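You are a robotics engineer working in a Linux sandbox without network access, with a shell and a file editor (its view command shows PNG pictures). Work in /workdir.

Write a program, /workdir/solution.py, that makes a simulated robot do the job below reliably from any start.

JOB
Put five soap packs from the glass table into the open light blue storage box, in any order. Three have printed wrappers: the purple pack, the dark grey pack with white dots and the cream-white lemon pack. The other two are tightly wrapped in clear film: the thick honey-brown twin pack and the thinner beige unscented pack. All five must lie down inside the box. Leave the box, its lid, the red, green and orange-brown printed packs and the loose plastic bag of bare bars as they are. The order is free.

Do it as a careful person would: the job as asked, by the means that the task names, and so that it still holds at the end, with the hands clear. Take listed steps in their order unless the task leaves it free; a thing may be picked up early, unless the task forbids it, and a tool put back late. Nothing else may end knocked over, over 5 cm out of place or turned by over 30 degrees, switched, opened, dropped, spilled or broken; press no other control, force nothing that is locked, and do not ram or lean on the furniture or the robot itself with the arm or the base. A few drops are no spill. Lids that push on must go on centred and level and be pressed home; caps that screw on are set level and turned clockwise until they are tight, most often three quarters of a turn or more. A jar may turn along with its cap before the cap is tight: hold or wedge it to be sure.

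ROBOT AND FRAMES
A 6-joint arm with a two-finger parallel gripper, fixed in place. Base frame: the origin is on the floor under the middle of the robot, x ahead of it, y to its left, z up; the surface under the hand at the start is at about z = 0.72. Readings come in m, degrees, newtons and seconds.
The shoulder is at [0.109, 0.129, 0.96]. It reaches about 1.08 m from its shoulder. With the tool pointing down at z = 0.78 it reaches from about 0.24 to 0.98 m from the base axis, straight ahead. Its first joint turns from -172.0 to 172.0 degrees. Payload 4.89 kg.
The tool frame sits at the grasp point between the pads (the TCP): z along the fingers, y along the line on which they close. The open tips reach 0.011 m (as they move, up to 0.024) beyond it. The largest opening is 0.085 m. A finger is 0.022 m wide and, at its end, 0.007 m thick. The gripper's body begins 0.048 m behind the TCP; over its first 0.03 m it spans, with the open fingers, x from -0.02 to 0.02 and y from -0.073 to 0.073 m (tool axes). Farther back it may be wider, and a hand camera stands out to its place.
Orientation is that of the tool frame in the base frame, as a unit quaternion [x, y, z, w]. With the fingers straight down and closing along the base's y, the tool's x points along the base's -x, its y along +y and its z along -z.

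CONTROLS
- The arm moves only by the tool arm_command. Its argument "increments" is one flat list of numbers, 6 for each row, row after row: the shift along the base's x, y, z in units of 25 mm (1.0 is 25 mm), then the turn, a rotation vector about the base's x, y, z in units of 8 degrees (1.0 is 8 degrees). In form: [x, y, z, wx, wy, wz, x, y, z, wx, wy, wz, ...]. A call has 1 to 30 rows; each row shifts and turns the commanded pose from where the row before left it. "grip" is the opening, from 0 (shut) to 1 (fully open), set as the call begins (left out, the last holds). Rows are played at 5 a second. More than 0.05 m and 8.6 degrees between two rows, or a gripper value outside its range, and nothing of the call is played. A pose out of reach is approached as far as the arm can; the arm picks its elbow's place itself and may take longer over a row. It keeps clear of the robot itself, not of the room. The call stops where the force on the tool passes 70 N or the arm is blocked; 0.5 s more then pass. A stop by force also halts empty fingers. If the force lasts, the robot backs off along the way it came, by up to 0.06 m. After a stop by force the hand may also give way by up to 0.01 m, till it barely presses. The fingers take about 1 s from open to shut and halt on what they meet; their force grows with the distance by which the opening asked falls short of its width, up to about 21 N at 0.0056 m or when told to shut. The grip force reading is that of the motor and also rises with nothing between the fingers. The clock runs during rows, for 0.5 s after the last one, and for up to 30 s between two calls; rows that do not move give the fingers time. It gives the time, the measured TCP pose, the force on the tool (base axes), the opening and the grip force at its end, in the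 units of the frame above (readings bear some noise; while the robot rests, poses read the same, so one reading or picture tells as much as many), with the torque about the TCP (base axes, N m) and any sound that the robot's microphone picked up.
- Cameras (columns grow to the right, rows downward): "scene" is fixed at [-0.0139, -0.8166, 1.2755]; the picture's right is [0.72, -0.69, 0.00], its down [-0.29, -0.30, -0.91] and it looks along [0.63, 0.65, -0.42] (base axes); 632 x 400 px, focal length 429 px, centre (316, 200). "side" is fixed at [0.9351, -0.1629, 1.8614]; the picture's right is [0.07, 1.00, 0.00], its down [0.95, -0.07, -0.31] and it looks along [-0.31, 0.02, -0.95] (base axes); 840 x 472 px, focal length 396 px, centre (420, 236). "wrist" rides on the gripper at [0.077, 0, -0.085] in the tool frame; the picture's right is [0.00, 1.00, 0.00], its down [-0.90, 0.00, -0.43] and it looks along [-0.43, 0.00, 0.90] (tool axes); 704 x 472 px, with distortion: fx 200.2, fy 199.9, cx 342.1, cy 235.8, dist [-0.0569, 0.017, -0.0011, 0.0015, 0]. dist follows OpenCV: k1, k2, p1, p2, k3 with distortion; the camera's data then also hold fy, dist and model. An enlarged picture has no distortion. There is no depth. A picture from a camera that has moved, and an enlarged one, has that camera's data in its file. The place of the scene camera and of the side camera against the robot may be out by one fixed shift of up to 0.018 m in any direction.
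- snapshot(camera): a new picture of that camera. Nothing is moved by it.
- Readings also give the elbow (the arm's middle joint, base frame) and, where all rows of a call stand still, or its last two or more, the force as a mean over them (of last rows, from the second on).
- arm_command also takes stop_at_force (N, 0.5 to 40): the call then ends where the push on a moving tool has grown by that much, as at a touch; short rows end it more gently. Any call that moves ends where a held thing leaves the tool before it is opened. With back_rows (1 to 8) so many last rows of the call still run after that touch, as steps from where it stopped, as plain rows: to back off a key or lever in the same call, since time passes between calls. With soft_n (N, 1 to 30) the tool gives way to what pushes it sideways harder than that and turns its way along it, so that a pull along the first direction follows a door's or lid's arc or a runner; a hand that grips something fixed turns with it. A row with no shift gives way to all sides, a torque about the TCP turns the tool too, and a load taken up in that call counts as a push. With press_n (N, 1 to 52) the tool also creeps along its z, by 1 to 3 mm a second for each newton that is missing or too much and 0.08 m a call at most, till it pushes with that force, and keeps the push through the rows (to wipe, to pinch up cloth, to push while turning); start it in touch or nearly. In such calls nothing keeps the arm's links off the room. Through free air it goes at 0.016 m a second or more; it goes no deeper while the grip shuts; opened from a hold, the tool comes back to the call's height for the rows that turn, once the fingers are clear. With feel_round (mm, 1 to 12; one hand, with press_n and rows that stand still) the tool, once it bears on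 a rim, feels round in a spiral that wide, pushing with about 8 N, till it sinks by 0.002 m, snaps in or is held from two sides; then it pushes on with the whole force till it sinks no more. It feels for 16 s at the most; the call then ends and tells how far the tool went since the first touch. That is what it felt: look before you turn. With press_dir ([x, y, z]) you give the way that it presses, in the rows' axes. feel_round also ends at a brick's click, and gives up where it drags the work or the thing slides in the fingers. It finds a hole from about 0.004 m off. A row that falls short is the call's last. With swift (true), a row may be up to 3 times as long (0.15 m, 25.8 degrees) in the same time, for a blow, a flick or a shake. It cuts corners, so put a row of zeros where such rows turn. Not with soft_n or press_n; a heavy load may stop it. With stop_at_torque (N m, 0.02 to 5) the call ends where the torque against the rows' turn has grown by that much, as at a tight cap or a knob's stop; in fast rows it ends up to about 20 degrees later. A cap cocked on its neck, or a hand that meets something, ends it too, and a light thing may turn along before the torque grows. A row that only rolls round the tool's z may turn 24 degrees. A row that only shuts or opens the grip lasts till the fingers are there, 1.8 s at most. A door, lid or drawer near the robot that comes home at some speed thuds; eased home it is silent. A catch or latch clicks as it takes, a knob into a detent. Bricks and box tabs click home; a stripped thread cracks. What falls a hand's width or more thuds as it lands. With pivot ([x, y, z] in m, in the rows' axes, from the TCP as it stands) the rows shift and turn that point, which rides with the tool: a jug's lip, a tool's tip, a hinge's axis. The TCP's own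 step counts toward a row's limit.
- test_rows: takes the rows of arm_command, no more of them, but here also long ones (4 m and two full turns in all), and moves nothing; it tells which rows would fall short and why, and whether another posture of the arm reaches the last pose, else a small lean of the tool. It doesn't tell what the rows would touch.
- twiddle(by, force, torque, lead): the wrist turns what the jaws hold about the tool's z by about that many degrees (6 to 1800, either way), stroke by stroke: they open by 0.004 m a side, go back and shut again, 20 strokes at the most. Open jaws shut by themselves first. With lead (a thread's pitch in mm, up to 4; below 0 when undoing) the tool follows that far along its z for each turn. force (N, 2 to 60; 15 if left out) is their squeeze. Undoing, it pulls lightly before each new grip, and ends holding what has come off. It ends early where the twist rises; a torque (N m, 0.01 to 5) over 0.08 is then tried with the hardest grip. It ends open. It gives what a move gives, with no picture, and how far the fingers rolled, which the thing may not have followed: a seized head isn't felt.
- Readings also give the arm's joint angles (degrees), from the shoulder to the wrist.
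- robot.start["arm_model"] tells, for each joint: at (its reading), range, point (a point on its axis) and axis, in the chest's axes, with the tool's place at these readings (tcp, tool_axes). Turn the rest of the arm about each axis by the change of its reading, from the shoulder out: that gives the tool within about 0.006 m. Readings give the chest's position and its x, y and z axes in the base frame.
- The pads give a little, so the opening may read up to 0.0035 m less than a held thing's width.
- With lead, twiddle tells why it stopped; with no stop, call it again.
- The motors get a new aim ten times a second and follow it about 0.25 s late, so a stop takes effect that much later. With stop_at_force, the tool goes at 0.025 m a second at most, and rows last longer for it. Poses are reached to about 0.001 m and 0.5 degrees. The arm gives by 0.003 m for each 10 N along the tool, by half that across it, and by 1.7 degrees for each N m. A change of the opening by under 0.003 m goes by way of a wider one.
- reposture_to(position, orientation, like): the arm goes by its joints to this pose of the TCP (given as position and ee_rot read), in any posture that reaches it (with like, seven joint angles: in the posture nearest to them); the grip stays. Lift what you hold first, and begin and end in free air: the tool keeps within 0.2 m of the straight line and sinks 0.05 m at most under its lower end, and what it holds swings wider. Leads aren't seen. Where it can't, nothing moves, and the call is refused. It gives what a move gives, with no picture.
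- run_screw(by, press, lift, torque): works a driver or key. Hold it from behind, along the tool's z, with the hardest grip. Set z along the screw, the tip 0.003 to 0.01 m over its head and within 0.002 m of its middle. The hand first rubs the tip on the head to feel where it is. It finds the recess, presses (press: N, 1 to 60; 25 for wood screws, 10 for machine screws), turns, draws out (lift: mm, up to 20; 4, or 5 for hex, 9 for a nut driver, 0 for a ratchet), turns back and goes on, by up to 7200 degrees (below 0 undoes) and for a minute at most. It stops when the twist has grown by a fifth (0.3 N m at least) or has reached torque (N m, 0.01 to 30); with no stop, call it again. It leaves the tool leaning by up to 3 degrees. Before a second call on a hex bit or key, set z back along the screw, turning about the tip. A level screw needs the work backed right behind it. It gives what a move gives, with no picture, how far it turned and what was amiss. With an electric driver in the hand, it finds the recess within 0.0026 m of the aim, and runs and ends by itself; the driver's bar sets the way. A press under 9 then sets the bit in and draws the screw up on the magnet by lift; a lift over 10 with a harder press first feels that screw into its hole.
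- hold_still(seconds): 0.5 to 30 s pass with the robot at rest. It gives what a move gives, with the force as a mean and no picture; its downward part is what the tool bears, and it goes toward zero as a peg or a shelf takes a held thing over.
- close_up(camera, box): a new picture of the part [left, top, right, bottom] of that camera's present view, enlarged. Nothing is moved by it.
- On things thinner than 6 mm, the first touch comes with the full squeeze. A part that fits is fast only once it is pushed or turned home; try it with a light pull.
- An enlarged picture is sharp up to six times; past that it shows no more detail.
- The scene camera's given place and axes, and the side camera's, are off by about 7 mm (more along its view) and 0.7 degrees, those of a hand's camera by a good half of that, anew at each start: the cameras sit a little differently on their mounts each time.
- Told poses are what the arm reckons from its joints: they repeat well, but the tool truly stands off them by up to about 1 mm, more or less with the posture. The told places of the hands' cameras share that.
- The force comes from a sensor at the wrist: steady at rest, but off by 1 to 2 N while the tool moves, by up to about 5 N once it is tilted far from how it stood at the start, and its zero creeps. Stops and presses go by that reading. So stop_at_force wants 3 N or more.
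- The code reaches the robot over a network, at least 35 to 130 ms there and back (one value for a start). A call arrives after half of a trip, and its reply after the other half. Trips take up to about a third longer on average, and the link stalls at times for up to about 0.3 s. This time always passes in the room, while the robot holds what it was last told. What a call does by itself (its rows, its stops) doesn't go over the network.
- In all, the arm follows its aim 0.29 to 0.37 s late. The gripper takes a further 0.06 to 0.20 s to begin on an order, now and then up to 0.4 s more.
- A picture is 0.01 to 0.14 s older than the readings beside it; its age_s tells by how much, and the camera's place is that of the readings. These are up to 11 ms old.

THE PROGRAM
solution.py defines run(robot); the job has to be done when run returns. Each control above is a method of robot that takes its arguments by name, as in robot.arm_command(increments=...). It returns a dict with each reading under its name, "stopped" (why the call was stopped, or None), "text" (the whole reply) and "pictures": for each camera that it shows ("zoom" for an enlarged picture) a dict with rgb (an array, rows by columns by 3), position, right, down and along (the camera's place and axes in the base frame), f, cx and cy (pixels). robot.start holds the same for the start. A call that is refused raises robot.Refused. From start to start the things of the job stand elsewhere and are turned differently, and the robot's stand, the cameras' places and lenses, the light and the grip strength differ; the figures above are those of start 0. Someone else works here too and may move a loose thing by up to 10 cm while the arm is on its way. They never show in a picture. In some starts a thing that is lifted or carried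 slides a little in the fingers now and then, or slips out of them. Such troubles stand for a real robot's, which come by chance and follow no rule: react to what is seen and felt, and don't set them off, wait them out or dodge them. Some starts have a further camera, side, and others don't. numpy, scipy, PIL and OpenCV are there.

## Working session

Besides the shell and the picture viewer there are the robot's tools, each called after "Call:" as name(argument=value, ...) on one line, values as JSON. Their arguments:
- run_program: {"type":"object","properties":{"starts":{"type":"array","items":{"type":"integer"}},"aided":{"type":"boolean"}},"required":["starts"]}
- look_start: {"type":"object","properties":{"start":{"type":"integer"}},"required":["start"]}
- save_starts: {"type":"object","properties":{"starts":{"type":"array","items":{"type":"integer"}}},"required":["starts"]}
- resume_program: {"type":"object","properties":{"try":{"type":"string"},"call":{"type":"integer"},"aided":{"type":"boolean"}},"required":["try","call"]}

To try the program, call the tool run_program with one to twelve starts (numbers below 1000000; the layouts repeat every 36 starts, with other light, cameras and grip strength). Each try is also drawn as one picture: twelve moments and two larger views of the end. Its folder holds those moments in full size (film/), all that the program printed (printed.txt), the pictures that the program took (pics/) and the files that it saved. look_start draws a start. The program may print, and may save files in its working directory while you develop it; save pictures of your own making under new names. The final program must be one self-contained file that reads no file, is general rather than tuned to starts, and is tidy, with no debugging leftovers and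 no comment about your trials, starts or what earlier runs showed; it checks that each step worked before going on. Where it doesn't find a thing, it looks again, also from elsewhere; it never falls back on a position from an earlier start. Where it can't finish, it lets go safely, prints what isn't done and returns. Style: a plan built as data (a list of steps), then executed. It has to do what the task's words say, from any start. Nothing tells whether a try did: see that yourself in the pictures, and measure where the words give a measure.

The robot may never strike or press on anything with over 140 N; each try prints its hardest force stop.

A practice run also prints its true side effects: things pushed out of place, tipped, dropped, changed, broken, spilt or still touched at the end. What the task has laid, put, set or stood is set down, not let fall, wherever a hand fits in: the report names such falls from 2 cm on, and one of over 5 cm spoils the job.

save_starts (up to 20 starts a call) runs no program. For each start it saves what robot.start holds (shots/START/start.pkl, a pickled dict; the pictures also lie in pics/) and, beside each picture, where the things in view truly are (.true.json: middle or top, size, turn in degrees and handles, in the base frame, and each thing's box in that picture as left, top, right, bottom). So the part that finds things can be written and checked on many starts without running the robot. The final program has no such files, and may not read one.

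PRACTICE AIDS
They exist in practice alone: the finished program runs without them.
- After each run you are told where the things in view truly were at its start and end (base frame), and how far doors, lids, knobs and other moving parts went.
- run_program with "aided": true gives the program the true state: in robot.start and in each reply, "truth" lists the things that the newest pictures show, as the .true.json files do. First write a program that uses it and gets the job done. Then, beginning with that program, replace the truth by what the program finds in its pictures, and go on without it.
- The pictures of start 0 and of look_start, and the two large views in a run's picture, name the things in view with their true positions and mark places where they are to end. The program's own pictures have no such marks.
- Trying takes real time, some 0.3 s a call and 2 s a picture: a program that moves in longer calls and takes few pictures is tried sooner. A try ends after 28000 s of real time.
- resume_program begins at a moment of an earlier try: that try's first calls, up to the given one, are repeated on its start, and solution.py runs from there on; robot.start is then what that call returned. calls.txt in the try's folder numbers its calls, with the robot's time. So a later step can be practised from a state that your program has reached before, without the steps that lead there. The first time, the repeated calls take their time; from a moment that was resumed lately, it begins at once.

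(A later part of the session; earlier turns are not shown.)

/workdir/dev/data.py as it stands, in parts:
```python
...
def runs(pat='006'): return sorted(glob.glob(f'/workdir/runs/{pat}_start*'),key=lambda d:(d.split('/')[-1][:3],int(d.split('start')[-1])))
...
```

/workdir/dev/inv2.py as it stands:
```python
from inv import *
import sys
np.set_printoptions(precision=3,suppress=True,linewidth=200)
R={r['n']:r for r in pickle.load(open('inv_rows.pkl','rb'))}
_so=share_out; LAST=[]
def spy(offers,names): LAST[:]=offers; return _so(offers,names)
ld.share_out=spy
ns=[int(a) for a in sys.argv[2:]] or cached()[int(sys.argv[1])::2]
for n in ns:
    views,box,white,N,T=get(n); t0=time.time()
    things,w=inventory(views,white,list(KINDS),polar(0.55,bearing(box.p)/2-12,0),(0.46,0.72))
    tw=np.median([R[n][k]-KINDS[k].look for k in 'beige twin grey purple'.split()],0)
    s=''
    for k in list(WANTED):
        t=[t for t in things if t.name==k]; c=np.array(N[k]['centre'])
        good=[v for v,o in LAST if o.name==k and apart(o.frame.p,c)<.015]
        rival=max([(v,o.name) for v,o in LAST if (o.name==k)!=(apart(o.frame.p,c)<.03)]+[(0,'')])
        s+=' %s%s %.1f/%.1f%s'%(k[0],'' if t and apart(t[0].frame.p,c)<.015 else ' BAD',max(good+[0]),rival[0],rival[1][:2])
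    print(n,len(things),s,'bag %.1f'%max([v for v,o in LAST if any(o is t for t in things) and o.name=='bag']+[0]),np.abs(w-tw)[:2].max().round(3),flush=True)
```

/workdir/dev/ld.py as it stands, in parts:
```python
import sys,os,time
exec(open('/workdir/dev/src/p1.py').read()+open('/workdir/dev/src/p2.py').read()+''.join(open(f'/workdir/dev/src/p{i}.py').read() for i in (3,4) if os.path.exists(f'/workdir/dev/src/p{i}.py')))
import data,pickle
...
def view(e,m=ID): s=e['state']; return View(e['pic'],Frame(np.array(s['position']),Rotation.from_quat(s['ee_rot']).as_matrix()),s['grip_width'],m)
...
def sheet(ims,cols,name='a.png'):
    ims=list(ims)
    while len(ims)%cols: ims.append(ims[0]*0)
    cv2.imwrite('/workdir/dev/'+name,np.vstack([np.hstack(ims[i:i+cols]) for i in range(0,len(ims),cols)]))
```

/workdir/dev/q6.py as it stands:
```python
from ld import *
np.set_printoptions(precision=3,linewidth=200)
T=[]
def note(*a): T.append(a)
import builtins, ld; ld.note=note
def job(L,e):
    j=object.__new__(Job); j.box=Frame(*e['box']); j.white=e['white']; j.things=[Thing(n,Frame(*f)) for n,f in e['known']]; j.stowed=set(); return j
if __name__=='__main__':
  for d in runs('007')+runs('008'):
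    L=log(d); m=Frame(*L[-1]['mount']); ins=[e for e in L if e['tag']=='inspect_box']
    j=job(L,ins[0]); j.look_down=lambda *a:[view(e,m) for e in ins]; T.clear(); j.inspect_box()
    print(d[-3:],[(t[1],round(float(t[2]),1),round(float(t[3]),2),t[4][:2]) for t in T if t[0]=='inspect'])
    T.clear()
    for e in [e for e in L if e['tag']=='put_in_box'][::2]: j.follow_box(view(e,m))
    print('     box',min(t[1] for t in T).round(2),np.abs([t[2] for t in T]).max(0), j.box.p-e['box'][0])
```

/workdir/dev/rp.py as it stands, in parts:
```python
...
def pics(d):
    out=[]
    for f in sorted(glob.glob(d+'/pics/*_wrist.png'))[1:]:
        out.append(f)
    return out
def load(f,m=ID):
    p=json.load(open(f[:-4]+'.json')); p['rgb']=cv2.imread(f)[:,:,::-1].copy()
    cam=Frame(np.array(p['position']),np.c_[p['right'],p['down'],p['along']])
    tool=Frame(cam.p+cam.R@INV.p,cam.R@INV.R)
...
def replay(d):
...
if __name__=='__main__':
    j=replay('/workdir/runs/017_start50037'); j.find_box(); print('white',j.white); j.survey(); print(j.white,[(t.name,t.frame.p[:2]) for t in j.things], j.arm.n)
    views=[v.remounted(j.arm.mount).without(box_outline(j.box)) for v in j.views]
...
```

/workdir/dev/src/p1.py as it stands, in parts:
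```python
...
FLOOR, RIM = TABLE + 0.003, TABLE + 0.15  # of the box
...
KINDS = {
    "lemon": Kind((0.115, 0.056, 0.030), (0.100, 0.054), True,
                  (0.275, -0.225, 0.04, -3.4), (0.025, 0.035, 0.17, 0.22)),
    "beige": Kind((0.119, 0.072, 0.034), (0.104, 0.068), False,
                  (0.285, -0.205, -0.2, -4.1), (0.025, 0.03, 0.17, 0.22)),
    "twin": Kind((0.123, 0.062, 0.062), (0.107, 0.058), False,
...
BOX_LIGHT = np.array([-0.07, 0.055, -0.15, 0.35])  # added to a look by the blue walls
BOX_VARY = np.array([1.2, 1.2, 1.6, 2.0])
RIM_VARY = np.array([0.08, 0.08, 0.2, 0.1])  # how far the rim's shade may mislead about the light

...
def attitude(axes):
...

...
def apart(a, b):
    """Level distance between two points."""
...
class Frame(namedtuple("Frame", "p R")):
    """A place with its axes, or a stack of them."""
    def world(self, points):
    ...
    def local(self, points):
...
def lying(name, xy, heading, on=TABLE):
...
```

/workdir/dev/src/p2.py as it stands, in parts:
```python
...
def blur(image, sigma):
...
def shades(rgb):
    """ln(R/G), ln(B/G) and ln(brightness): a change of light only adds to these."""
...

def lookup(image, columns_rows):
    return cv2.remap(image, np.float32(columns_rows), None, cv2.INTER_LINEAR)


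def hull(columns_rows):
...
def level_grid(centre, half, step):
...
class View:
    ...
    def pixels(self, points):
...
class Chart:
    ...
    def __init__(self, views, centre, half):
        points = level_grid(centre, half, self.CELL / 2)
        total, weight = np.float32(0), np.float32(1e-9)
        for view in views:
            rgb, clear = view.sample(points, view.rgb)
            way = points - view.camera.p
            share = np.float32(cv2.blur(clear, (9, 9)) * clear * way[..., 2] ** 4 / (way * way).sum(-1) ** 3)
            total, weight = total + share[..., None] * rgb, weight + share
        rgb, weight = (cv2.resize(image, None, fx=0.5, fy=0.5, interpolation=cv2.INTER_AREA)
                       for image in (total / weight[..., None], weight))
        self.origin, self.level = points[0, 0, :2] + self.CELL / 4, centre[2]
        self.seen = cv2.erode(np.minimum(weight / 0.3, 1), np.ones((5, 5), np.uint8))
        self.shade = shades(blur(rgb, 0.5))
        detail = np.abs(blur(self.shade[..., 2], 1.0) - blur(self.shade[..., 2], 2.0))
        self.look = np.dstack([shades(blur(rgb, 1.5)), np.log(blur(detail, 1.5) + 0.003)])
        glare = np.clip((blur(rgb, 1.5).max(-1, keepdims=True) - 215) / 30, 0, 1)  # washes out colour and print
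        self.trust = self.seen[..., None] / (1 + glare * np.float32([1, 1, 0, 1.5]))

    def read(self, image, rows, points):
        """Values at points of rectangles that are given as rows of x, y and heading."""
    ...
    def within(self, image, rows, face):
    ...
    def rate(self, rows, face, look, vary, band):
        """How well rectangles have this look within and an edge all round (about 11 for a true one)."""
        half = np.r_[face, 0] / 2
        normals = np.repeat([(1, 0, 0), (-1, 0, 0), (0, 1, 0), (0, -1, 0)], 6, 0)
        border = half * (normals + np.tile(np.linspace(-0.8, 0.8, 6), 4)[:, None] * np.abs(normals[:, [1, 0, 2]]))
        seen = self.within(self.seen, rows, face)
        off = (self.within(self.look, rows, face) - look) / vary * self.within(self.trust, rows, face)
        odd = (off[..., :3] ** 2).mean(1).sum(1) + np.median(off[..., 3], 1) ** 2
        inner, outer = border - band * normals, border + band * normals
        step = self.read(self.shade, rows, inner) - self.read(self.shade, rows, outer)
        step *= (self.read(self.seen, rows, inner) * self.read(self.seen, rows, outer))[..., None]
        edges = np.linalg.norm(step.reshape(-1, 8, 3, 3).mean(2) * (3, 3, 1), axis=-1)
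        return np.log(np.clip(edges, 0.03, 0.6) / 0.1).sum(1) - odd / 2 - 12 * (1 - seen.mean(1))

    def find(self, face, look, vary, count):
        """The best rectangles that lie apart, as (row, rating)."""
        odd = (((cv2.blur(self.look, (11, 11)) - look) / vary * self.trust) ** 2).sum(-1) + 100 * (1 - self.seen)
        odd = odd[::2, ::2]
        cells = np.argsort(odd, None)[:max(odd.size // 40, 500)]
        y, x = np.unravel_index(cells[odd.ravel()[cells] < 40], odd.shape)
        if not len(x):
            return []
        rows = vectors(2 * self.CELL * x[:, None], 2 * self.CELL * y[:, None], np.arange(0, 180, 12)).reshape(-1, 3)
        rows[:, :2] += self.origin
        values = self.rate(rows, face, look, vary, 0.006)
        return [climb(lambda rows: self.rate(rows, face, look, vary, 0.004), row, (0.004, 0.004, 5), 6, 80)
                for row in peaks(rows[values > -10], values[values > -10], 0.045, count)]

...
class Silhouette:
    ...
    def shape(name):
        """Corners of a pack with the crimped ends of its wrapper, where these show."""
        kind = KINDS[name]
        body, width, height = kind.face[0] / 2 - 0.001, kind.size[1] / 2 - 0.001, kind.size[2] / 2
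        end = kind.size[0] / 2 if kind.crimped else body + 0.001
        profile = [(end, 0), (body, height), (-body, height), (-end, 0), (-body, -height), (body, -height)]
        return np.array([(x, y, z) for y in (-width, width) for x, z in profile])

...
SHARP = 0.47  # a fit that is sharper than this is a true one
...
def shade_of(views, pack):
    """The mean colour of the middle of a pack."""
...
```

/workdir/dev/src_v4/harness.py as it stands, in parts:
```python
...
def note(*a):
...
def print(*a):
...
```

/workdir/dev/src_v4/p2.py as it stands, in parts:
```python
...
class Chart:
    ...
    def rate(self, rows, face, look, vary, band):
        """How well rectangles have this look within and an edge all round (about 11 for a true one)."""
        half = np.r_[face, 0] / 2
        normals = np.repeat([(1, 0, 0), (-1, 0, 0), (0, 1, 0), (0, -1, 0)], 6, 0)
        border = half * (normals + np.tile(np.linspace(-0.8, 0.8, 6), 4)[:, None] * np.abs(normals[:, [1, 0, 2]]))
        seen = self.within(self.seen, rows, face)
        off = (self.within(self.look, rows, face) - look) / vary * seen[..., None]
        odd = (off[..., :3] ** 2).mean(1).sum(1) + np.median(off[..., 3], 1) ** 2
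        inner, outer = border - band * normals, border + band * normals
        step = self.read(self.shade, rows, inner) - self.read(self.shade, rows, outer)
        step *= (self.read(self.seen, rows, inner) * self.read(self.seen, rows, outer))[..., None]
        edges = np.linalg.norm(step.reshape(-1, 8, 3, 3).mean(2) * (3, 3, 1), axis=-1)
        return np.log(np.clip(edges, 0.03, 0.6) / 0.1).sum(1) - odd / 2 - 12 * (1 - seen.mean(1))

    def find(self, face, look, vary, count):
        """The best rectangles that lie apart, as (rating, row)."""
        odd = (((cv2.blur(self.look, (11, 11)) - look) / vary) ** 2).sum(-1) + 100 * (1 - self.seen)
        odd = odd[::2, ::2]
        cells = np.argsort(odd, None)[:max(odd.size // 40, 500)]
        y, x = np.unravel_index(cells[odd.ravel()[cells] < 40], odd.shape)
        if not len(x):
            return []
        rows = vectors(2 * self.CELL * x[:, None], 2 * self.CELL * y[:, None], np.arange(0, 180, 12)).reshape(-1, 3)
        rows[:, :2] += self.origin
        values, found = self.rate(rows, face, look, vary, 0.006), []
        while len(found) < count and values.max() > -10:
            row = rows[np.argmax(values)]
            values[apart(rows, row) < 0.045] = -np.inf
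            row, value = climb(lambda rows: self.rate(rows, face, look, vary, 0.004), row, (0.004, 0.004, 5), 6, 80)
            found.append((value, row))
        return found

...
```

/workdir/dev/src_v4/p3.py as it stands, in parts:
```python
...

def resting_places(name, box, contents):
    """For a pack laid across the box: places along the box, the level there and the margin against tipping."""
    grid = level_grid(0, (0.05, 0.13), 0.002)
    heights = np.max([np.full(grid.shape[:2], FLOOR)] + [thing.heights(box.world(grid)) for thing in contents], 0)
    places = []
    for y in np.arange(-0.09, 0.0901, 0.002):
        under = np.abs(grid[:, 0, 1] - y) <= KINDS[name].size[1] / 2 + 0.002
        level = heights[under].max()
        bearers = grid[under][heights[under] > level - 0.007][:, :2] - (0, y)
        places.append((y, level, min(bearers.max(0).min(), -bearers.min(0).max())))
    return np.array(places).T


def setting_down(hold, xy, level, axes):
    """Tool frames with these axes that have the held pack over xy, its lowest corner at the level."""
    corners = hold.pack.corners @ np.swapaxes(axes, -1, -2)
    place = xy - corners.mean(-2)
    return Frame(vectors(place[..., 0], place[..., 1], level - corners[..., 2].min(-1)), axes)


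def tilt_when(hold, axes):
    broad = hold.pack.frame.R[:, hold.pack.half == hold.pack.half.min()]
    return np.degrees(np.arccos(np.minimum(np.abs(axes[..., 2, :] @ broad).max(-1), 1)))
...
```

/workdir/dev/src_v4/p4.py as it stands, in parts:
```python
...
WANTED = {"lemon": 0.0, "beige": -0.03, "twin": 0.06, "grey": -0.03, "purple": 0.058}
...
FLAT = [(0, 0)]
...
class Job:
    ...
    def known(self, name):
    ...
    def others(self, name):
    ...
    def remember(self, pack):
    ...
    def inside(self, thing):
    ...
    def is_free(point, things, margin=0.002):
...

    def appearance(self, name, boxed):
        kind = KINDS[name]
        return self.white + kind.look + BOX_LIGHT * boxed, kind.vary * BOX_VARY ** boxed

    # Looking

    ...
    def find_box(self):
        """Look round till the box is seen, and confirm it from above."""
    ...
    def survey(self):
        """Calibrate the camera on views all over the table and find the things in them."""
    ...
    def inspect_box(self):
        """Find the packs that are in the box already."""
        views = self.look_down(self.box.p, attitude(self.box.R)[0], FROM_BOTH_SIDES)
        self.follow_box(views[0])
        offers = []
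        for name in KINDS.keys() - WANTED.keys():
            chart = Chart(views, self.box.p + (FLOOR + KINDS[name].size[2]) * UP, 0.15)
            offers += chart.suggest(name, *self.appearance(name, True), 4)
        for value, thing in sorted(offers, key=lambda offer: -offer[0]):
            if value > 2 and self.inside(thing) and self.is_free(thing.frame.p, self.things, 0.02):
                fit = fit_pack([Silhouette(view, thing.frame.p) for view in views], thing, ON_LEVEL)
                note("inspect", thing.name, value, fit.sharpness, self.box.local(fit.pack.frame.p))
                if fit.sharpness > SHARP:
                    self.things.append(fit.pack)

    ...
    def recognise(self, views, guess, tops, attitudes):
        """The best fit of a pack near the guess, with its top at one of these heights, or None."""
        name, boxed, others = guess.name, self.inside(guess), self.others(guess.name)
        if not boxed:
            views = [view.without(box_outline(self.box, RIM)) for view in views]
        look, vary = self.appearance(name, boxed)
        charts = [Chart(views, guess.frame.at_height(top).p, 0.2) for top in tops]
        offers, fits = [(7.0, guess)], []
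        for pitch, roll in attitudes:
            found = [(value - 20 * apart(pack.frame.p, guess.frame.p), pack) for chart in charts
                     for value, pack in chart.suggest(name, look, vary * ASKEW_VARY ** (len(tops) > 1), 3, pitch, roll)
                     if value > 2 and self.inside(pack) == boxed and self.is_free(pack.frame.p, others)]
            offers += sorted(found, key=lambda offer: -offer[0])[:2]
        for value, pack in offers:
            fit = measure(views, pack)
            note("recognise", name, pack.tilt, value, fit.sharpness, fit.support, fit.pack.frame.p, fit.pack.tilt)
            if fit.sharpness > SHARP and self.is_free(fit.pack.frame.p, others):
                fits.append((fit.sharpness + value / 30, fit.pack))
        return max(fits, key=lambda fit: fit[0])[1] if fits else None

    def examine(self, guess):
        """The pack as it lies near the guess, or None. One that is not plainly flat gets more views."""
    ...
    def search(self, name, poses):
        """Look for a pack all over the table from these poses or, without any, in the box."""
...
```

View /workdir/dev/a.png

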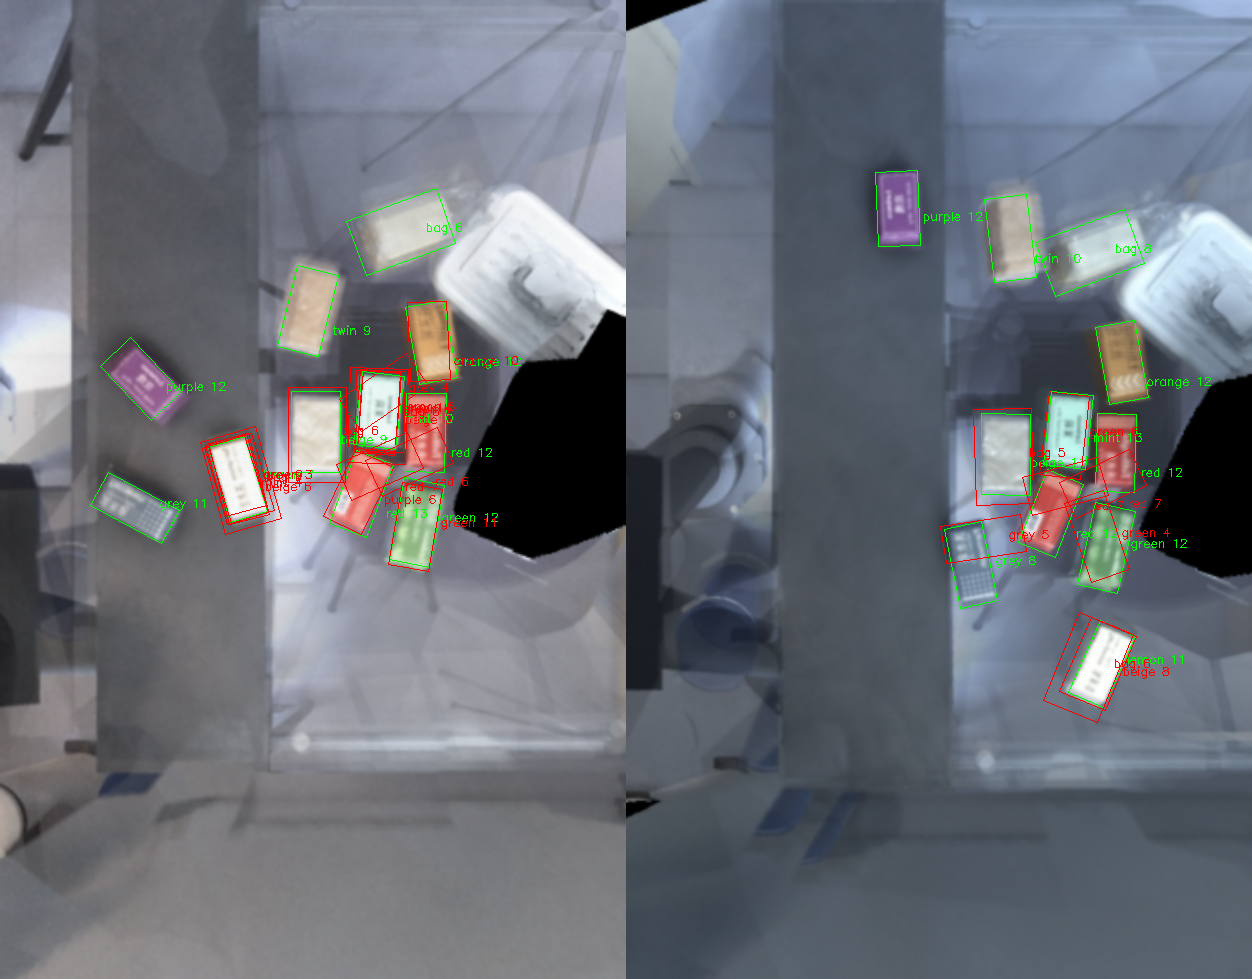

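```bash
cd /workdir/dev; python3 - <<'E'
def sub(f,a,b):
    s=open(f).read(); assert s.count(a)==1,(f,a,s.count(a)); open(f,'w').write(s.replace(a,b))
sub('src/p2.py','''        glare = np.clip((blur(rgb, 1.5).max(-1, keepdims=True) - 215) / 30, 0, 1)  # washes out colour and print
        self.trust = self.seen[..., None] / (1 + glare * np.float32([1, 1, 0, 1.5]))
''','')
sub('src/p2.py','/ vary * self.within(self.trust, rows, face)','/ vary * seen[..., None]')
sub('src/p2.py','/ vary * self.trust) ** 2)','/ vary) ** 2)')
sub('src/p2.py','''def lookup(image''','''def appearance(name, white, boxed=False):
    """A kind's look in this light, washed out where it is too bright for the camera, and how it may vary."""
    kind = KINDS[name]
    red, blue, light, detail = white + kind.look + BOX_LIGHT * boxed
    rgb = np.exp(light + np.array([red, 0, blue]) - (red + blue) / 3) - 4
    glare = np.clip((rgb.max() - 210) / 50, 0, 1)
    look = np.r_[shades(rgb / (1 + (rgb / 255) ** 12) ** (1 / 12)), detail - 0.3 * glare]
    return look, kind.vary * BOX_VARY ** boxed * (1 + glare * GLARE_VARY)


def lookup(image''')
sub('src/p1.py','''RIM_VARY =''','''GLARE_VARY = np.array([0.3, 0.3, -0.3, 0.5])
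RIM_VARY =''')
sub('src/p2.py','''        kind = KINDS[name]
        found = charts[levels[name]].find(kind.face, white + kind.look, np.hypot(kind.vary, slack), 4)
''','''        look, vary = appearance(name, white)
        found = charts[levels[name]].find(KINDS[name].face, look, np.hypot(vary, slack), 4)
''')
sub('src/p4.py','''    def appearance(self, name, boxed):
        kind = KINDS[name]
        return self.white + kind.look + BOX_LIGHT * boxed, kind.vary * BOX_VARY ** boxed

''','')
sub('src/p4.py','*self.appearance(name, True)','*appearance(name, self.white, True)')
sub('src/p4.py','self.appearance(name, boxed)','appearance(name, self.white, boxed)')
E
python3 - <<'E'
import sys; sys.path.insert(0,'/workdir/dev')
from ld import *
np.set_printoptions(precision=3,suppress=True,linewidth=200)
R=pickle.load(open('/workdir/dev/inv_rows.pkl','rb'))
K='beige twin grey purple'.split()
for r in R: r['tw']=np.median([r[k]-KINDS[k].look for k in K],0)
R.sort(key=lambda r:-r['tw'][2])
for r in R[:12]: print(r['n'],r['tw'][2].round(2),*[(r[k]-appearance(k,r['tw'])[0]) for k in ('lemon','beige','twin')])
for k in K+['lemon']:
    X=np.array([(r[k]-appearance(k,r['tw'])[0])/appearance(k,r['tw'])[1] for r in R]); print(k,X.mean(0),X.std(0),np.abs(X).max(0))
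E
export OMP_NUM_THREADS=1; time (python3 inv2.py 0 111 150 109 & python3 inv2.py 0 50037 177 132; wait)
```

```text
150 5.56 [-0.006  0.017 -0.017 -0.037] [-0.014 -0.001  0.056 -0.159] [-0.008 -0.004 -0.008  0.084]
50037 5.52 [-0.002  0.022  0.004 -0.285] [ 0.002 -0.012  0.007 -0.055] [ 0.001 -0.003  0.001  0.056]
177 5.5 [ 0.003 -0.031 -0.035  0.128] [ 0.002 -0.005 -0.031  0.004] [-0.005  0.003  0.001  0.076]
132 5.49 [ 0.009 -0.042 -0.135  0.49 ] [-0.002 -0.009  0.004 -0.128] [ 0.003 -0.013 -0.007 -0.152]
111 5.48 [ 0.027 -0.     0.054  0.051] [-0.001 -0.006  0.003  0.065] [-0.009  0.005  0.001 -0.058]
2016 5.42 [-0.     0.005 -0.073  0.098] [ 0.002 -0.001 -0.005 -0.061] [-0.006  0.005 -0.03   0.221]
2024 5.38 [ 0.004 -0.024 -0.073  0.24 ] [-0.01   0.     0.015  0.037] [-0.013 -0.001  0.007 -0.256]
174 5.36 [ 0.002 -0.019 -0.057  0.288] [-0.    -0.005 -0.057 -0.056] [ 0.001 -0.012 -0.023 -0.075]
119 5.35 [ 0.029 -0.044 -0.069 -0.045] [-0.002 -0.     0.008 -0.032] [-0.005 -0.     0.027  0.075]
50016 5.35 [-0.005  0.022  0.094 -0.31 ] [ 0.006 -0.011 -0.092  0.02 ] [-0.011  0.     0.039  0.098]
175 5.34 [ 0.004 -0.019  0.026 -0.143] [ 0.003 -0.003  0.072  0.03 ] [-0.003 -0.     0.023  0.114]
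114 5.34 [ 0.017 -0.018 -0.066  0.37 ] [-0.005  0.005  0.006 -0.119] [-0.006 -0.006 -0.005 -0.165]
beige [-0.154 -0.116  0.013 -0.263] [0.236 0.233 0.226 0.373] [0.837 0.64  0.669 1.388]
twin [-0.057 -0.225  0.001 -0.021] [0.336 0.376 0.197 0.453] [1.22  1.28  0.625 1.025]
grey [-0.077  0.022  0.091  0.106] [0.374 0.256 0.33  0.391] [1.019 1.085 1.216 1.091]
purple [ 0.343  0.42  -0.06   0.065] [0.264 0.404 0.256 0.241] [1.119 1.54  0.913 0.676]
lemon [-0.065 -0.066 -0.019 -0.065] [0.483 0.504 0.572 0.619] [1.082 1.346 1.232 1.557]
111 11  l 11.2/5.5ba b 9.1/6.5ba t 8.1/2.3be g 7.6/3.1gr p 11.6/0.0 bag 7.2 0.02
50037 11  l 12.2/7.9ba b 10.5/6.6be t 9.8/1.5be g 10.3/1.2gr p 11.7/0.0 bag 7.0 0.025
150 11  l 9.2/9.6le b 10.3/5.9ba t 10.7/1.6be g 10.7/1.8gr p 11.8/0.0 bag 6.7 0.017
177 11  l 10.9/6.0ba b 10.6/2.7ba t 11.0/0.0 g 10.7/2.1gr p 12.3/0.0 bag 5.7 0.003
109 11  l 12.7/6.5ba b 11.1/6.6ba t 10.9/1.0be g 10.1/1.9gr p 11.9/0.0 bag 5.5 0.012
132 11  l 10.3/2.0be b 10.2/5.0ba t 10.6/0.0 g 10.4/4.1gr p 12.5/0.0 bag 4.4 0.008
real	0m31.030s
user	0m59.902s
sys	0m1.052s
```

```bash
cd /workdir/dev; cat > q10.py <<'E'
from q6 import *
import sys
cv2.setNumThreads(1)
R=[]
ds=runs('007')+runs('008')+runs('009')+runs('010')+runs('012')+runs('013')+runs('014')+runs('015')
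for d in ds:
    L=log(d); m=Frame(*L[-1]['mount']); i=0
    while i<len(L)-2:
        if L[i]['tag']!='examine': i+=1; continue
        k=i
        while k<len(L)-1 and L[k]['tag']=='examine' and [tuple(f[0]) for n,f in L[k]['known']]==[tuple(f[0]) for n,f in L[i]['known']]: k+=1
        before={n:tuple(f[0]) for n,f in L[i]['known']}; j=job(L,L[k]); V=[view(x,m) for x in L[i:k]]; mid=(V[0].camera.p+V[-1].camera.p)/2
        for t in j.things:
            if t.name in WANTED and before.get(t.name)!=tuple(t.frame.p) and apart(t.frame.p,mid)<.12 and L[k]['tag'] in('pick','examine'):
                boxed=j.inside(t); look,vary=appearance(t.name,j.white,boxed)
                R.append((t.name,bool(boxed),d.split('/')[-1],i,k-i,t.tilt,shade_of(V,t)-look[:3],vary[:3]))
        i=max(k,i+1)
pickle.dump(R,open('q10.pkl','wb'))
for n in WANTED:
  for b in (False,True):
    a=[r for r in R if r[0]==n and r[1]==b]; X=np.array([r[6]/r[7] for r in a])
    print(n,b,len(a),'med',np.median(X,0).round(1),'p95',np.percentile(np.linalg.norm(X,axis=1),95).round(1))
    for r in a:
        if np.linalg.norm(r[6]/r[7])>3.2: print('     ',r[2:5],round(r[5]),(r[6]/r[7]).round(1))
E
time python3 q10.py
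```

```text
lemon False 170 med [-0.2 -0.2 -0.2] p95 5.1
      ('012_start147', 18, 2) 0 [-3.4  2.3 -1.2]
      ('012_start147', 20, 4) 0 [-4.6  3.2 -1.3]
      ('013_start147', 10, 4) 0 [-3.8  2.7 -1.6]
      ('013_start147', 14, 4) 0 [-4.2  2.9 -1.6]
      ('013_start147', 18, 4) 0 [-4.1  2.9 -1.2]
      ('013_start147', 22, 4) 0 [-4.1  2.9 -1.3]
      ('013_start147', 26, 4) 0 [-4.2  2.9 -1.6]
      ('013_start147', 30, 4) 0 [-4.2  2.9 -1.5]
      ('013_start147', 34, 4) 0 [-4.2  2.9 -1.6]
      ('013_start147', 38, 4) 0 [-4.1  2.8 -1.5]
      ('013_start147', 42, 4) 0 [-4.   2.8 -1.4]
      ('013_start147', 46, 4) 0 [-4.   2.8 -1.4]
      ('014_start147', 10, 4) 0 [-2.3  4.2 -4.3]
lemon True 57 med [-0.5  0.1 -0.7] p95 2.2
      ('012_start150', 13, 4) 29 [-6.7  4.  -2.2]
beige False 81 med [-0.2 -0.1 -0. ] p95 1.6
      ('010_start142', 18, 4) 23 [-3.1  2.7 -0.2]
      ('012_start148', 25, 4) 28 [-3.6  2.8 -1.5]
      ('012_start148', 29, 4) 25 [-2.9  2.2 -1.5]
beige True 63 med [ 0.3 -0.2  0.6] p95 1.3
twin False 208 med [-0.2 -0.1  0.1] p95 1.3
      ('012_start144', 27, 4) 34 [-3.4  3.6  0.3]
      ('012_start144', 31, 4) 34 [-2.4  3.  -0.4]
      ('012_start144', 36, 4) 1 [-3.2  3.6  0. ]
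twin True 84 med [0.2 0.4 0.3] p95 1.4
      ('012_start144', 77, 4) 17 [-0.1  5.3  0.3]
grey False 84 med [-0.3  0.1  0.1] p95 1.2
grey True 89 med [ 0.4 -0.4  0.5] p95 3.9
      ('010_start144', 49, 4) 84 [-2.8  1.8 -1.8]
      ('010_start144', 54, 4) 86 [-3.1  1.8 -1.9]
      ('010_start144', 59, 4) 86 [-2.9  1.9 -1.8]
      ('010_start144', 64, 4) 86 [-3.   1.8 -1.8]
      ('010_start144', 69, 4) 87 [-2.9  1.8 -1.5]
      ('010_start144', 74, 4) 85 [-3.1  1.8 -1.8]
      ('010_start144', 79, 4) 86 [-2.9  1.8 -1.6]
      ('010_start144', 84, 4) 86 [-3.1  1.7 -1.7]
      ('010_start144', 89, 4) 86 [-3.   1.7 -1.5]
      ('010_start144', 94, 4) 72 [-2.5  1.6 -1.6]
      ('010_start144', 98, 4) 72 [-2.4  1.6 -1.4]
      ('010_start144', 102, 4) 86 [-3.   1.7 -1.6]
      ('010_start144', 107, 4) 86 [-3.   1.8 -1.7]
      ('012_start143', 47, 2) 0 [ 2.7 -2.3  0.7]
      ('012_start143', 83, 4) 90 [-4.1  1.8 -0.1]
      ('012_start143', 91, 4) 89 [12.8  6.6  0.3]
purple False 120 med [-0.3 -0.2  0.1] p95 1.3
purple True 55 med [ 0.3 -0.5  0.5] p95 1.7
      ('010_start142', 81, 2) 0 [-2.6 -4.2  0.6]
real	0m19.450s
user	0m7.508s
sys	0m2.590s
```

```bash
cd /workdir/dev; sed -i 's/look,vary=appearance(t.name,j.white,boxed)/look,vary=appearance(t.name,j.white,boxed); V=V if boxed else [v.without(box_outline(j.box,RIM)) for v in V]/' q10.py; python3 q10.py | grep -v "010_start144"; cat > t9.py <<'E'
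from rp import *
j=replay('/workdir/runs/017_start50037'); j.find_box(); j.survey(); j.inspect_box(); print([(t.name,t.frame.p[:2]) for t in j.things]); fs=j.arm.files; print(j.arm.n,[f.split('/')[-1][:3] for f in fs[j.arm.n:j.arm.n+16]])
j.things=j.others('lemon'); j.arm.n+=4
j.search('lemon',[]); g=j.known('lemon')
for k in range(2):
    n0=j.arm.n; T.clear(); p=j.examine(g); V=[load(f,j.arm.mount) for f in fs[n0:j.arm.n]]
    for t in T: print(t)
    if p:
        look,vary=appearance('lemon',j.white,True); print(j.box.local(p.frame.p),p.tilt,(shade_of(V,p)-look[:3])/vary[:3]); g=p
        ims=[]
        for v in V:
            im=np.uint8(v.rgb[:,:,::-1]).copy(); cv2.polylines(im,[hull(v.pixels(p.corners))],True,(0,0,255)); ims.append(im[60:400,150:560])
        sheet(ims,len(ims))
E
python3 t9.py
```

```text
lemon False 170 med [-0.2 -0.2 -0.2] p95 1.6
      ('014_start147', 10, 4) 0 [-2.3  4.2 -4.3]
lemon True 57 med [-0.5  0.1 -0.7] p95 2.2
      ('012_start150', 13, 4) 29 [-6.7  4.  -2.2]
beige False 81 med [-0.2 -0.1 -0. ] p95 1.6
      ('010_start142', 18, 4) 23 [-2.5  2.3 -0.2]
      ('012_start148', 25, 4) 28 [-2.5  2.  -1.7]
      ('012_start148', 29, 4) 25 [-2.6  2.1 -1.5]
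beige True 63 med [ 0.3 -0.2  0.6] p95 1.3
twin False 208 med [-0.2 -0.1  0.1] p95 1.3
      ('012_start144', 27, 4) 34 [-2.9  3.3  0.3]
      ('012_start144', 31, 4) 34 [-2.4  3.  -0.4]
      ('012_start144', 36, 4) 1 [-3.2  3.6  0. ]
twin True 84 med [0.2 0.4 0.3] p95 1.4
      ('012_start144', 77, 4) 17 [-0.1  5.3  0.3]
grey False 84 med [-0.3  0.1  0.1] p95 1.2
grey True 89 med [ 0.4 -0.4  0.5] p95 3.9
      ('012_start143', 47, 2) 0 [ 2.7 -2.3  0.7]
      ('012_start143', 83, 4) 90 [-4.1  1.8 -0.1]
      ('012_start143', 91, 4) 89 [12.8  6.6  0.3]
purple False 120 med [-0.3 -0.2  0.1] p95 1.3
purple True 55 med [ 0.3 -0.5  0.5] p95 1.7
      ('010_start142', 81, 2) 0 [-2.6 -4.2  0.6]
[('mint', array([ 0.724, -0.301])), ('lemon', array([0.813, 0.084])), ('red', array([ 0.796, -0.269])), ('red', array([ 0.701, -0.18 ])), ('purple', array([ 0.531, -0.411])), ('green', array([ 0.778, -0.13 ])), ('orange', array([ 0.802, -0.402])), ('beige', array([ 0.633, -0.266])), ('grey', array([ 0.456, -0.193])), ('twin', array([ 0.636, -0.398])), ('bag', array([ 0.758, -0.563])), ('red', array([ 0.982, -0.293])), ('red', array([ 0.923, -0.165]))]
9 ['028', '031', '034', '037', '041', '044', '046', '048', '059', '061', '064', '066', '069', '071', '074', '076']
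('recognise', 'lemon', np.float64(0.0), 7.0, np.float32(0.44295144), np.float64(0.744211073550913), array([ 0.946, -0.226,  0.776]), np.float64(22.737673238181262))
('recognise', 'lemon', np.float64(0.0), 7.0, np.float32(0.47725478), np.float64(0.7798308851542296), array([ 0.943, -0.233,  0.779]), np.float64(28.074650431750964))
('recognise', 'lemon', np.float64(90.0), np.float64(6.475836183238512), np.float64(0.18984713965539293), np.float64(0.4586594662180653), array([ 0.833, -0.21 ,  0.848]), np.float64(90.0))
[-0.009  0.001  0.779] 28.074650431750964 [-7.675  4.396 -2.26 ]
('recognise', 'lemon', np.float64(28.074650431750964), 7.0, np.float32(0.3842463), np.float64(0.8864874986034852), array([ 0.943, -0.23 ,  0.779]), np.float64(28.074650431750975))
('recognise', 'lemon', np.float64(28.074650431750964), 7.0, np.float32(0.44425294), np.float64(0.9159608399150547), array([ 0.943, -0.235,  0.779]), np.float64(28.07465043175099))
('recognise', 'lemon', np.float64(90.0), np.float64(6.837349752417092), np.float64(0.18510913458822176), np.float64(0.45498483814299107), array([ 0.837, -0.21 ,  0.848]), np.float64(90.0))
```

View /workdir/dev/a.png

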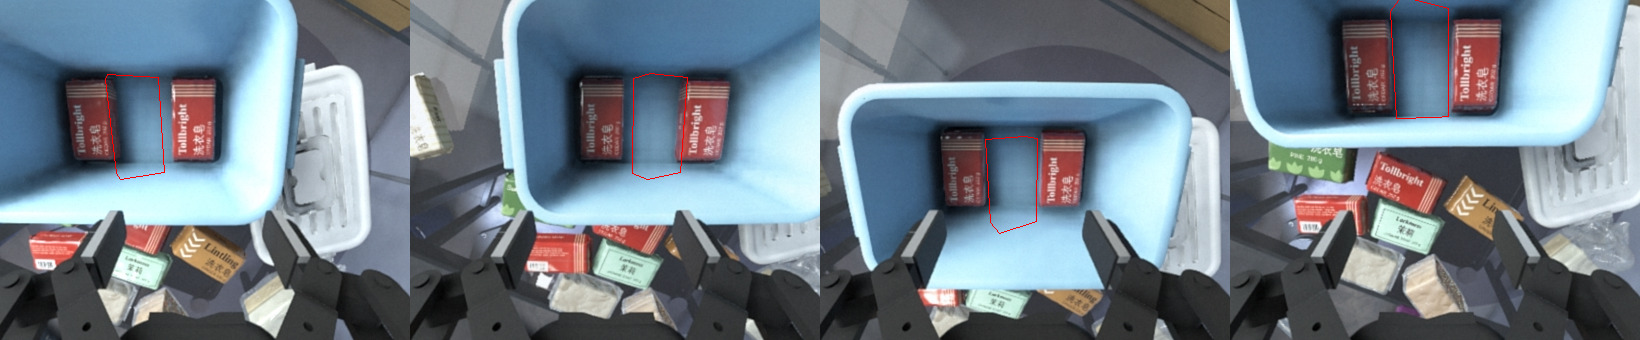

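```bash
cd /workdir/dev; python3 - <<'E'
def sub(f,a,b):
    s=open(f).read(); assert s.count(a)==1,(f,a,s.count(a)); open(f,'w').write(s.replace(a,b))
sub('src/p4.py','''            note("recognise", name, pack.tilt, value, fit.sharpness, fit.support, fit.pack.frame.p, fit.pack.tilt)
            if fit.sharpness > SHARP and self.is_free(fit.pack.frame.p, others):
''','''            off_colour = np.linalg.norm((shade_of(views, fit.pack) - look[:3]) / vary[:3])
            note("recognise", name, pack.tilt, value, fit.sharpness, fit.support, fit.pack.frame.p, fit.pack.tilt, off_colour)
            if fit.sharpness > SHARP and off_colour < 5 and self.is_free(fit.pack.frame.p, others):
''')
sub('src/p3.py','''def resting_places(name, box, contents):
    """For a pack laid across the box: places along the box, the level there and the margin against tipping."""
    grid = level_grid(0, (0.05, 0.13), 0.002)
    heights = np.max([np.full(grid.shape[:2], FLOOR)] + [thing.heights(box.world(grid)) for thing in contents], 0)
    places = []
    for y in np.arange(-0.09, 0.0901, 0.002):
        under = np.abs(grid[:, 0, 1] - y) <= KINDS[name].size[1] / 2 + 0.002
        level = heights[under].max()
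        bearers = grid[under][heights[under] > level - 0.007][:, :2] - (0, y)
        places.append((y, level, min(bearers.max(0).min(), -bearers.min(0).max())))
    return np.array(places).T
''','''def resting_places(name, box, contents):
    """For a pack laid across the box: places along the box, the level there and the margin against tipping."""
    grid = level_grid(0, (0.05, 0.13), 0.002).reshape(-1, 3)
    heights, firm = np.full(len(grid), FLOOR), np.ones(len(grid), bool)

    def bearing_on(under):
        level = heights[under].max(initial=FLOOR)
        bearers = grid[under & firm & (heights > level - 0.007), :2]
        return level, bearers.min(0, initial=0.15), bearers.max(0, initial=-0.15)

    for thing in sorted(contents, key=lambda thing: thing.top):
        tops = thing.heights(box.world(grid))
        under = tops > heights
        _, low, high = bearing_on(under)
        firm[under] = (low[1] - 0.006 < grid[under, 1]) & (grid[under, 1] < high[1] + 0.006)
        heights[under] = tops[under]
    places = []
    for y in np.arange(-0.09, 0.0901, 0.002):
        level, low, high = bearing_on(np.abs(grid[:, 1] - y) <= KINDS[name].size[1] / 2 + 0.002)
        places.append((y, level, max(min(*(high - (0, y)), *((0, y) - low)), -0.03)))
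    return np.array(places).T
''')
E
cat > t10.py <<'E'
from rp import *
d='/workdir/runs/017_start50037'; fs=pics(d); print([f.split('/')[-1][:3] for f in fs[-14:]])
ims=[cv2.imread(f)[40:400,130:580] for f in fs[-12:]]
for im,f in zip(ims,fs[-12:]): cv2.putText(im,f.split('/')[-1][:3],(5,20),0,.6,(0,255,255))
sheet(ims,4)
E
python3 t10.py
```

```text
['470', '472', '475', '481', '489', '491', '493', '495', '498', '504', '511', '513', '516', '518']
```

View /workdir/dev/a.png

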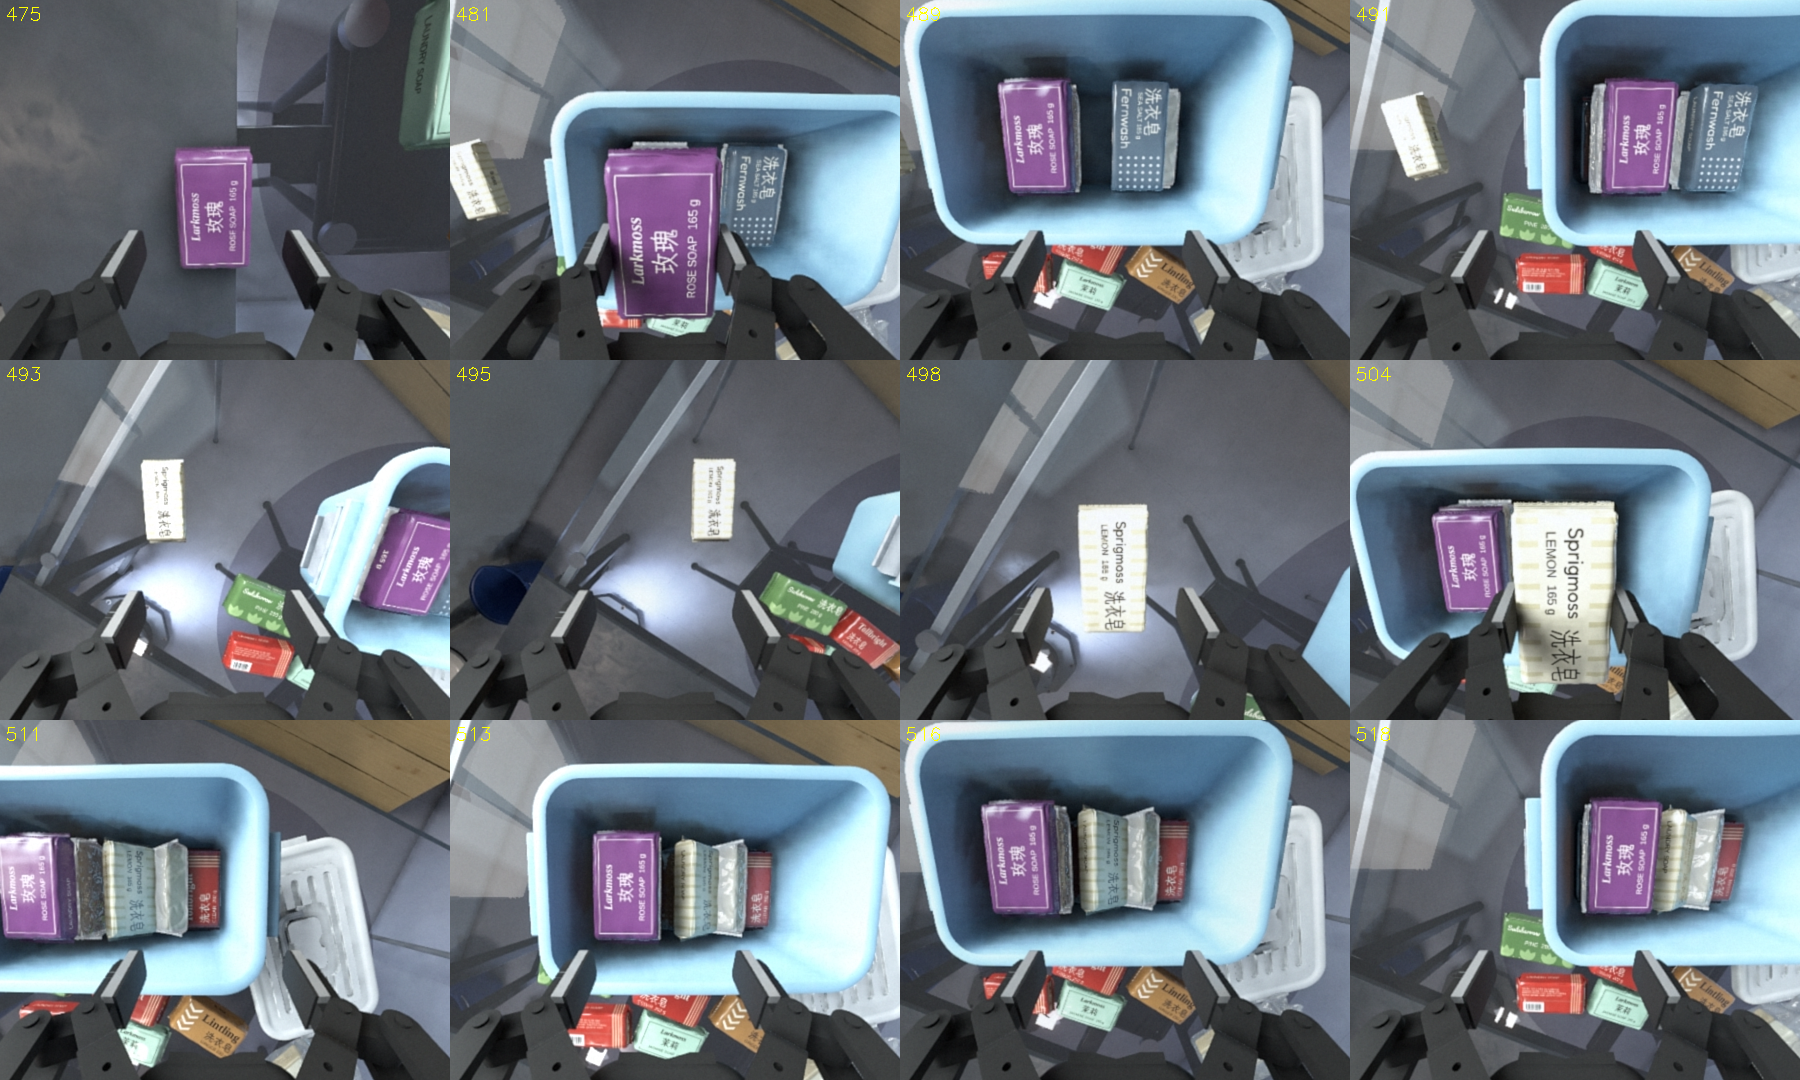

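```bash
cd /workdir/dev; cat > t9.py <<'E'
from rp import *
j=replay('/workdir/runs/017_start50037'); j.find_box(); j.survey(); j.inspect_box(); fs=j.arm.files
B=lambda y:j.box.world(np.array([[0,y,0]]))[0]; h=attitude(j.box.R)[0]
for n,y,on in (('beige',-.04,.758),('twin',.06,.758),('grey',-.034,.792),('purple',.058,.82)): j.remember(lying(n,B(y),h,on))
for y,on in ((-.03,.824),(-.015,.824),(-.01,.80),(0,.78)):
  for V in ([load(f,j.arm.mount) for f in fs[-4:-2]],[load(f,j.arm.mount) for f in fs[-4:]]):
    g=lying('lemon',B(y),h,on); T.clear(); p=j.recognise(V,g,[g.top],FLAT)
    for t in T: print(y,on,len(V),[round(float(t[k]),2) for k in (3,4,5,7,8)],j.box.local(t[6]))
E
python3 t9.py; grep -h recognise ../runs/009*/trace.txt ../runs/015*/trace.txt | python3 -c "
import sys,re,numpy as np
R={}
for l in sys.stdin:
    p=l.replace('[',' ').replace(']',' ').split(); 
    if float(p[3])==7.0: R.setdefault((p[1],float(p[6])>.85 and abs(float(p[7])+.2)<.15 or float(p[8])>.76),[]).append(float(p[4]))
for k,v in sorted(R.items()): print(k,len(v),np.percentile(v,[0,5,25,50]).round(2))
"
```

```text
-0.03 0.824 2 [7.0, 0.44, 0.95, 0.0, 1.73] [-0.004 -0.031  0.839]
-0.03 0.824 2 [8.51, 0.55, 1.06, 0.0, 1.83] [-0.003 -0.007  0.839]
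-0.03 0.824 2 [2.64, 0.43, 0.93, 0.0, 1.8] [-0.007 -0.04   0.839]
-0.03 0.824 4 [7.0, 0.37, 0.89, 0.0, 1.75] [-0.006 -0.026  0.839]
-0.03 0.824 4 [6.17, 0.44, 0.95, 0.0, 1.51] [-0.002 -0.007  0.839]
-0.03 0.824 4 [1.16, 0.22, 0.65, 18.5, 2.48] [-0.003 -0.095  0.854]
-0.015 0.824 2 [7.0, 0.57, 0.91, 6.83, 2.06] [ 0.    -0.011  0.828]
-0.015 0.824 2 [8.89, 0.54, 1.05, 0.0, 1.8] [-0.002 -0.006  0.839]
-0.015 0.824 2 [2.27, 0.43, 0.95, 0.0, 1.89] [-0.007 -0.041  0.839]
-0.015 0.824 4 [7.0, 0.54, 0.91, 14.53, 1.86] [-0.001 -0.013  0.826]
-0.015 0.824 4 [7.26, 0.45, 0.96, 0.0, 1.51] [-0.002 -0.007  0.839]
-0.01 0.8 2 [7.0, 0.54, 0.98, 0.0, 2.64] [-0.    -0.015  0.815]
-0.01 0.8 4 [7.0, 0.47, 0.97, 0.0, 1.69] [ 0.    -0.006  0.815]
0 0.78 2 [7.0, 0.7, 0.96, 2.23, 2.42] [-0.002  0.002  0.779]
0 0.78 2 [7.5, 0.76, 1.05, 32.24, 2.13] [-0.002  0.002  0.784]
0 0.78 4 [7.0, 0.51, 1.02, 0.0, 1.97] [-0.001 -0.003  0.795]
('beige', False) 32 [0.18 0.62 0.71 0.74]
('beige', True) 29 [0.5  0.59 0.62 0.65]
('grey', False) 26 [0.69 0.77 0.82 0.83]
('grey', True) 51 [0.47 0.55 0.62 0.65]
('lemon', False) 44 [0.04 0.2  0.87 0.89]
('lemon', True) 27 [0.   0.06 0.83 0.85]
('purple', False) 29 [0.19 0.87 0.88 0.88]
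('purple', True) 37 [0.15 0.8  0.82 0.83]
('twin', False) 31 [0.25 0.55 0.73 0.75]
('twin', True) 24 [0.53 0.56 0.57 0.58]
```

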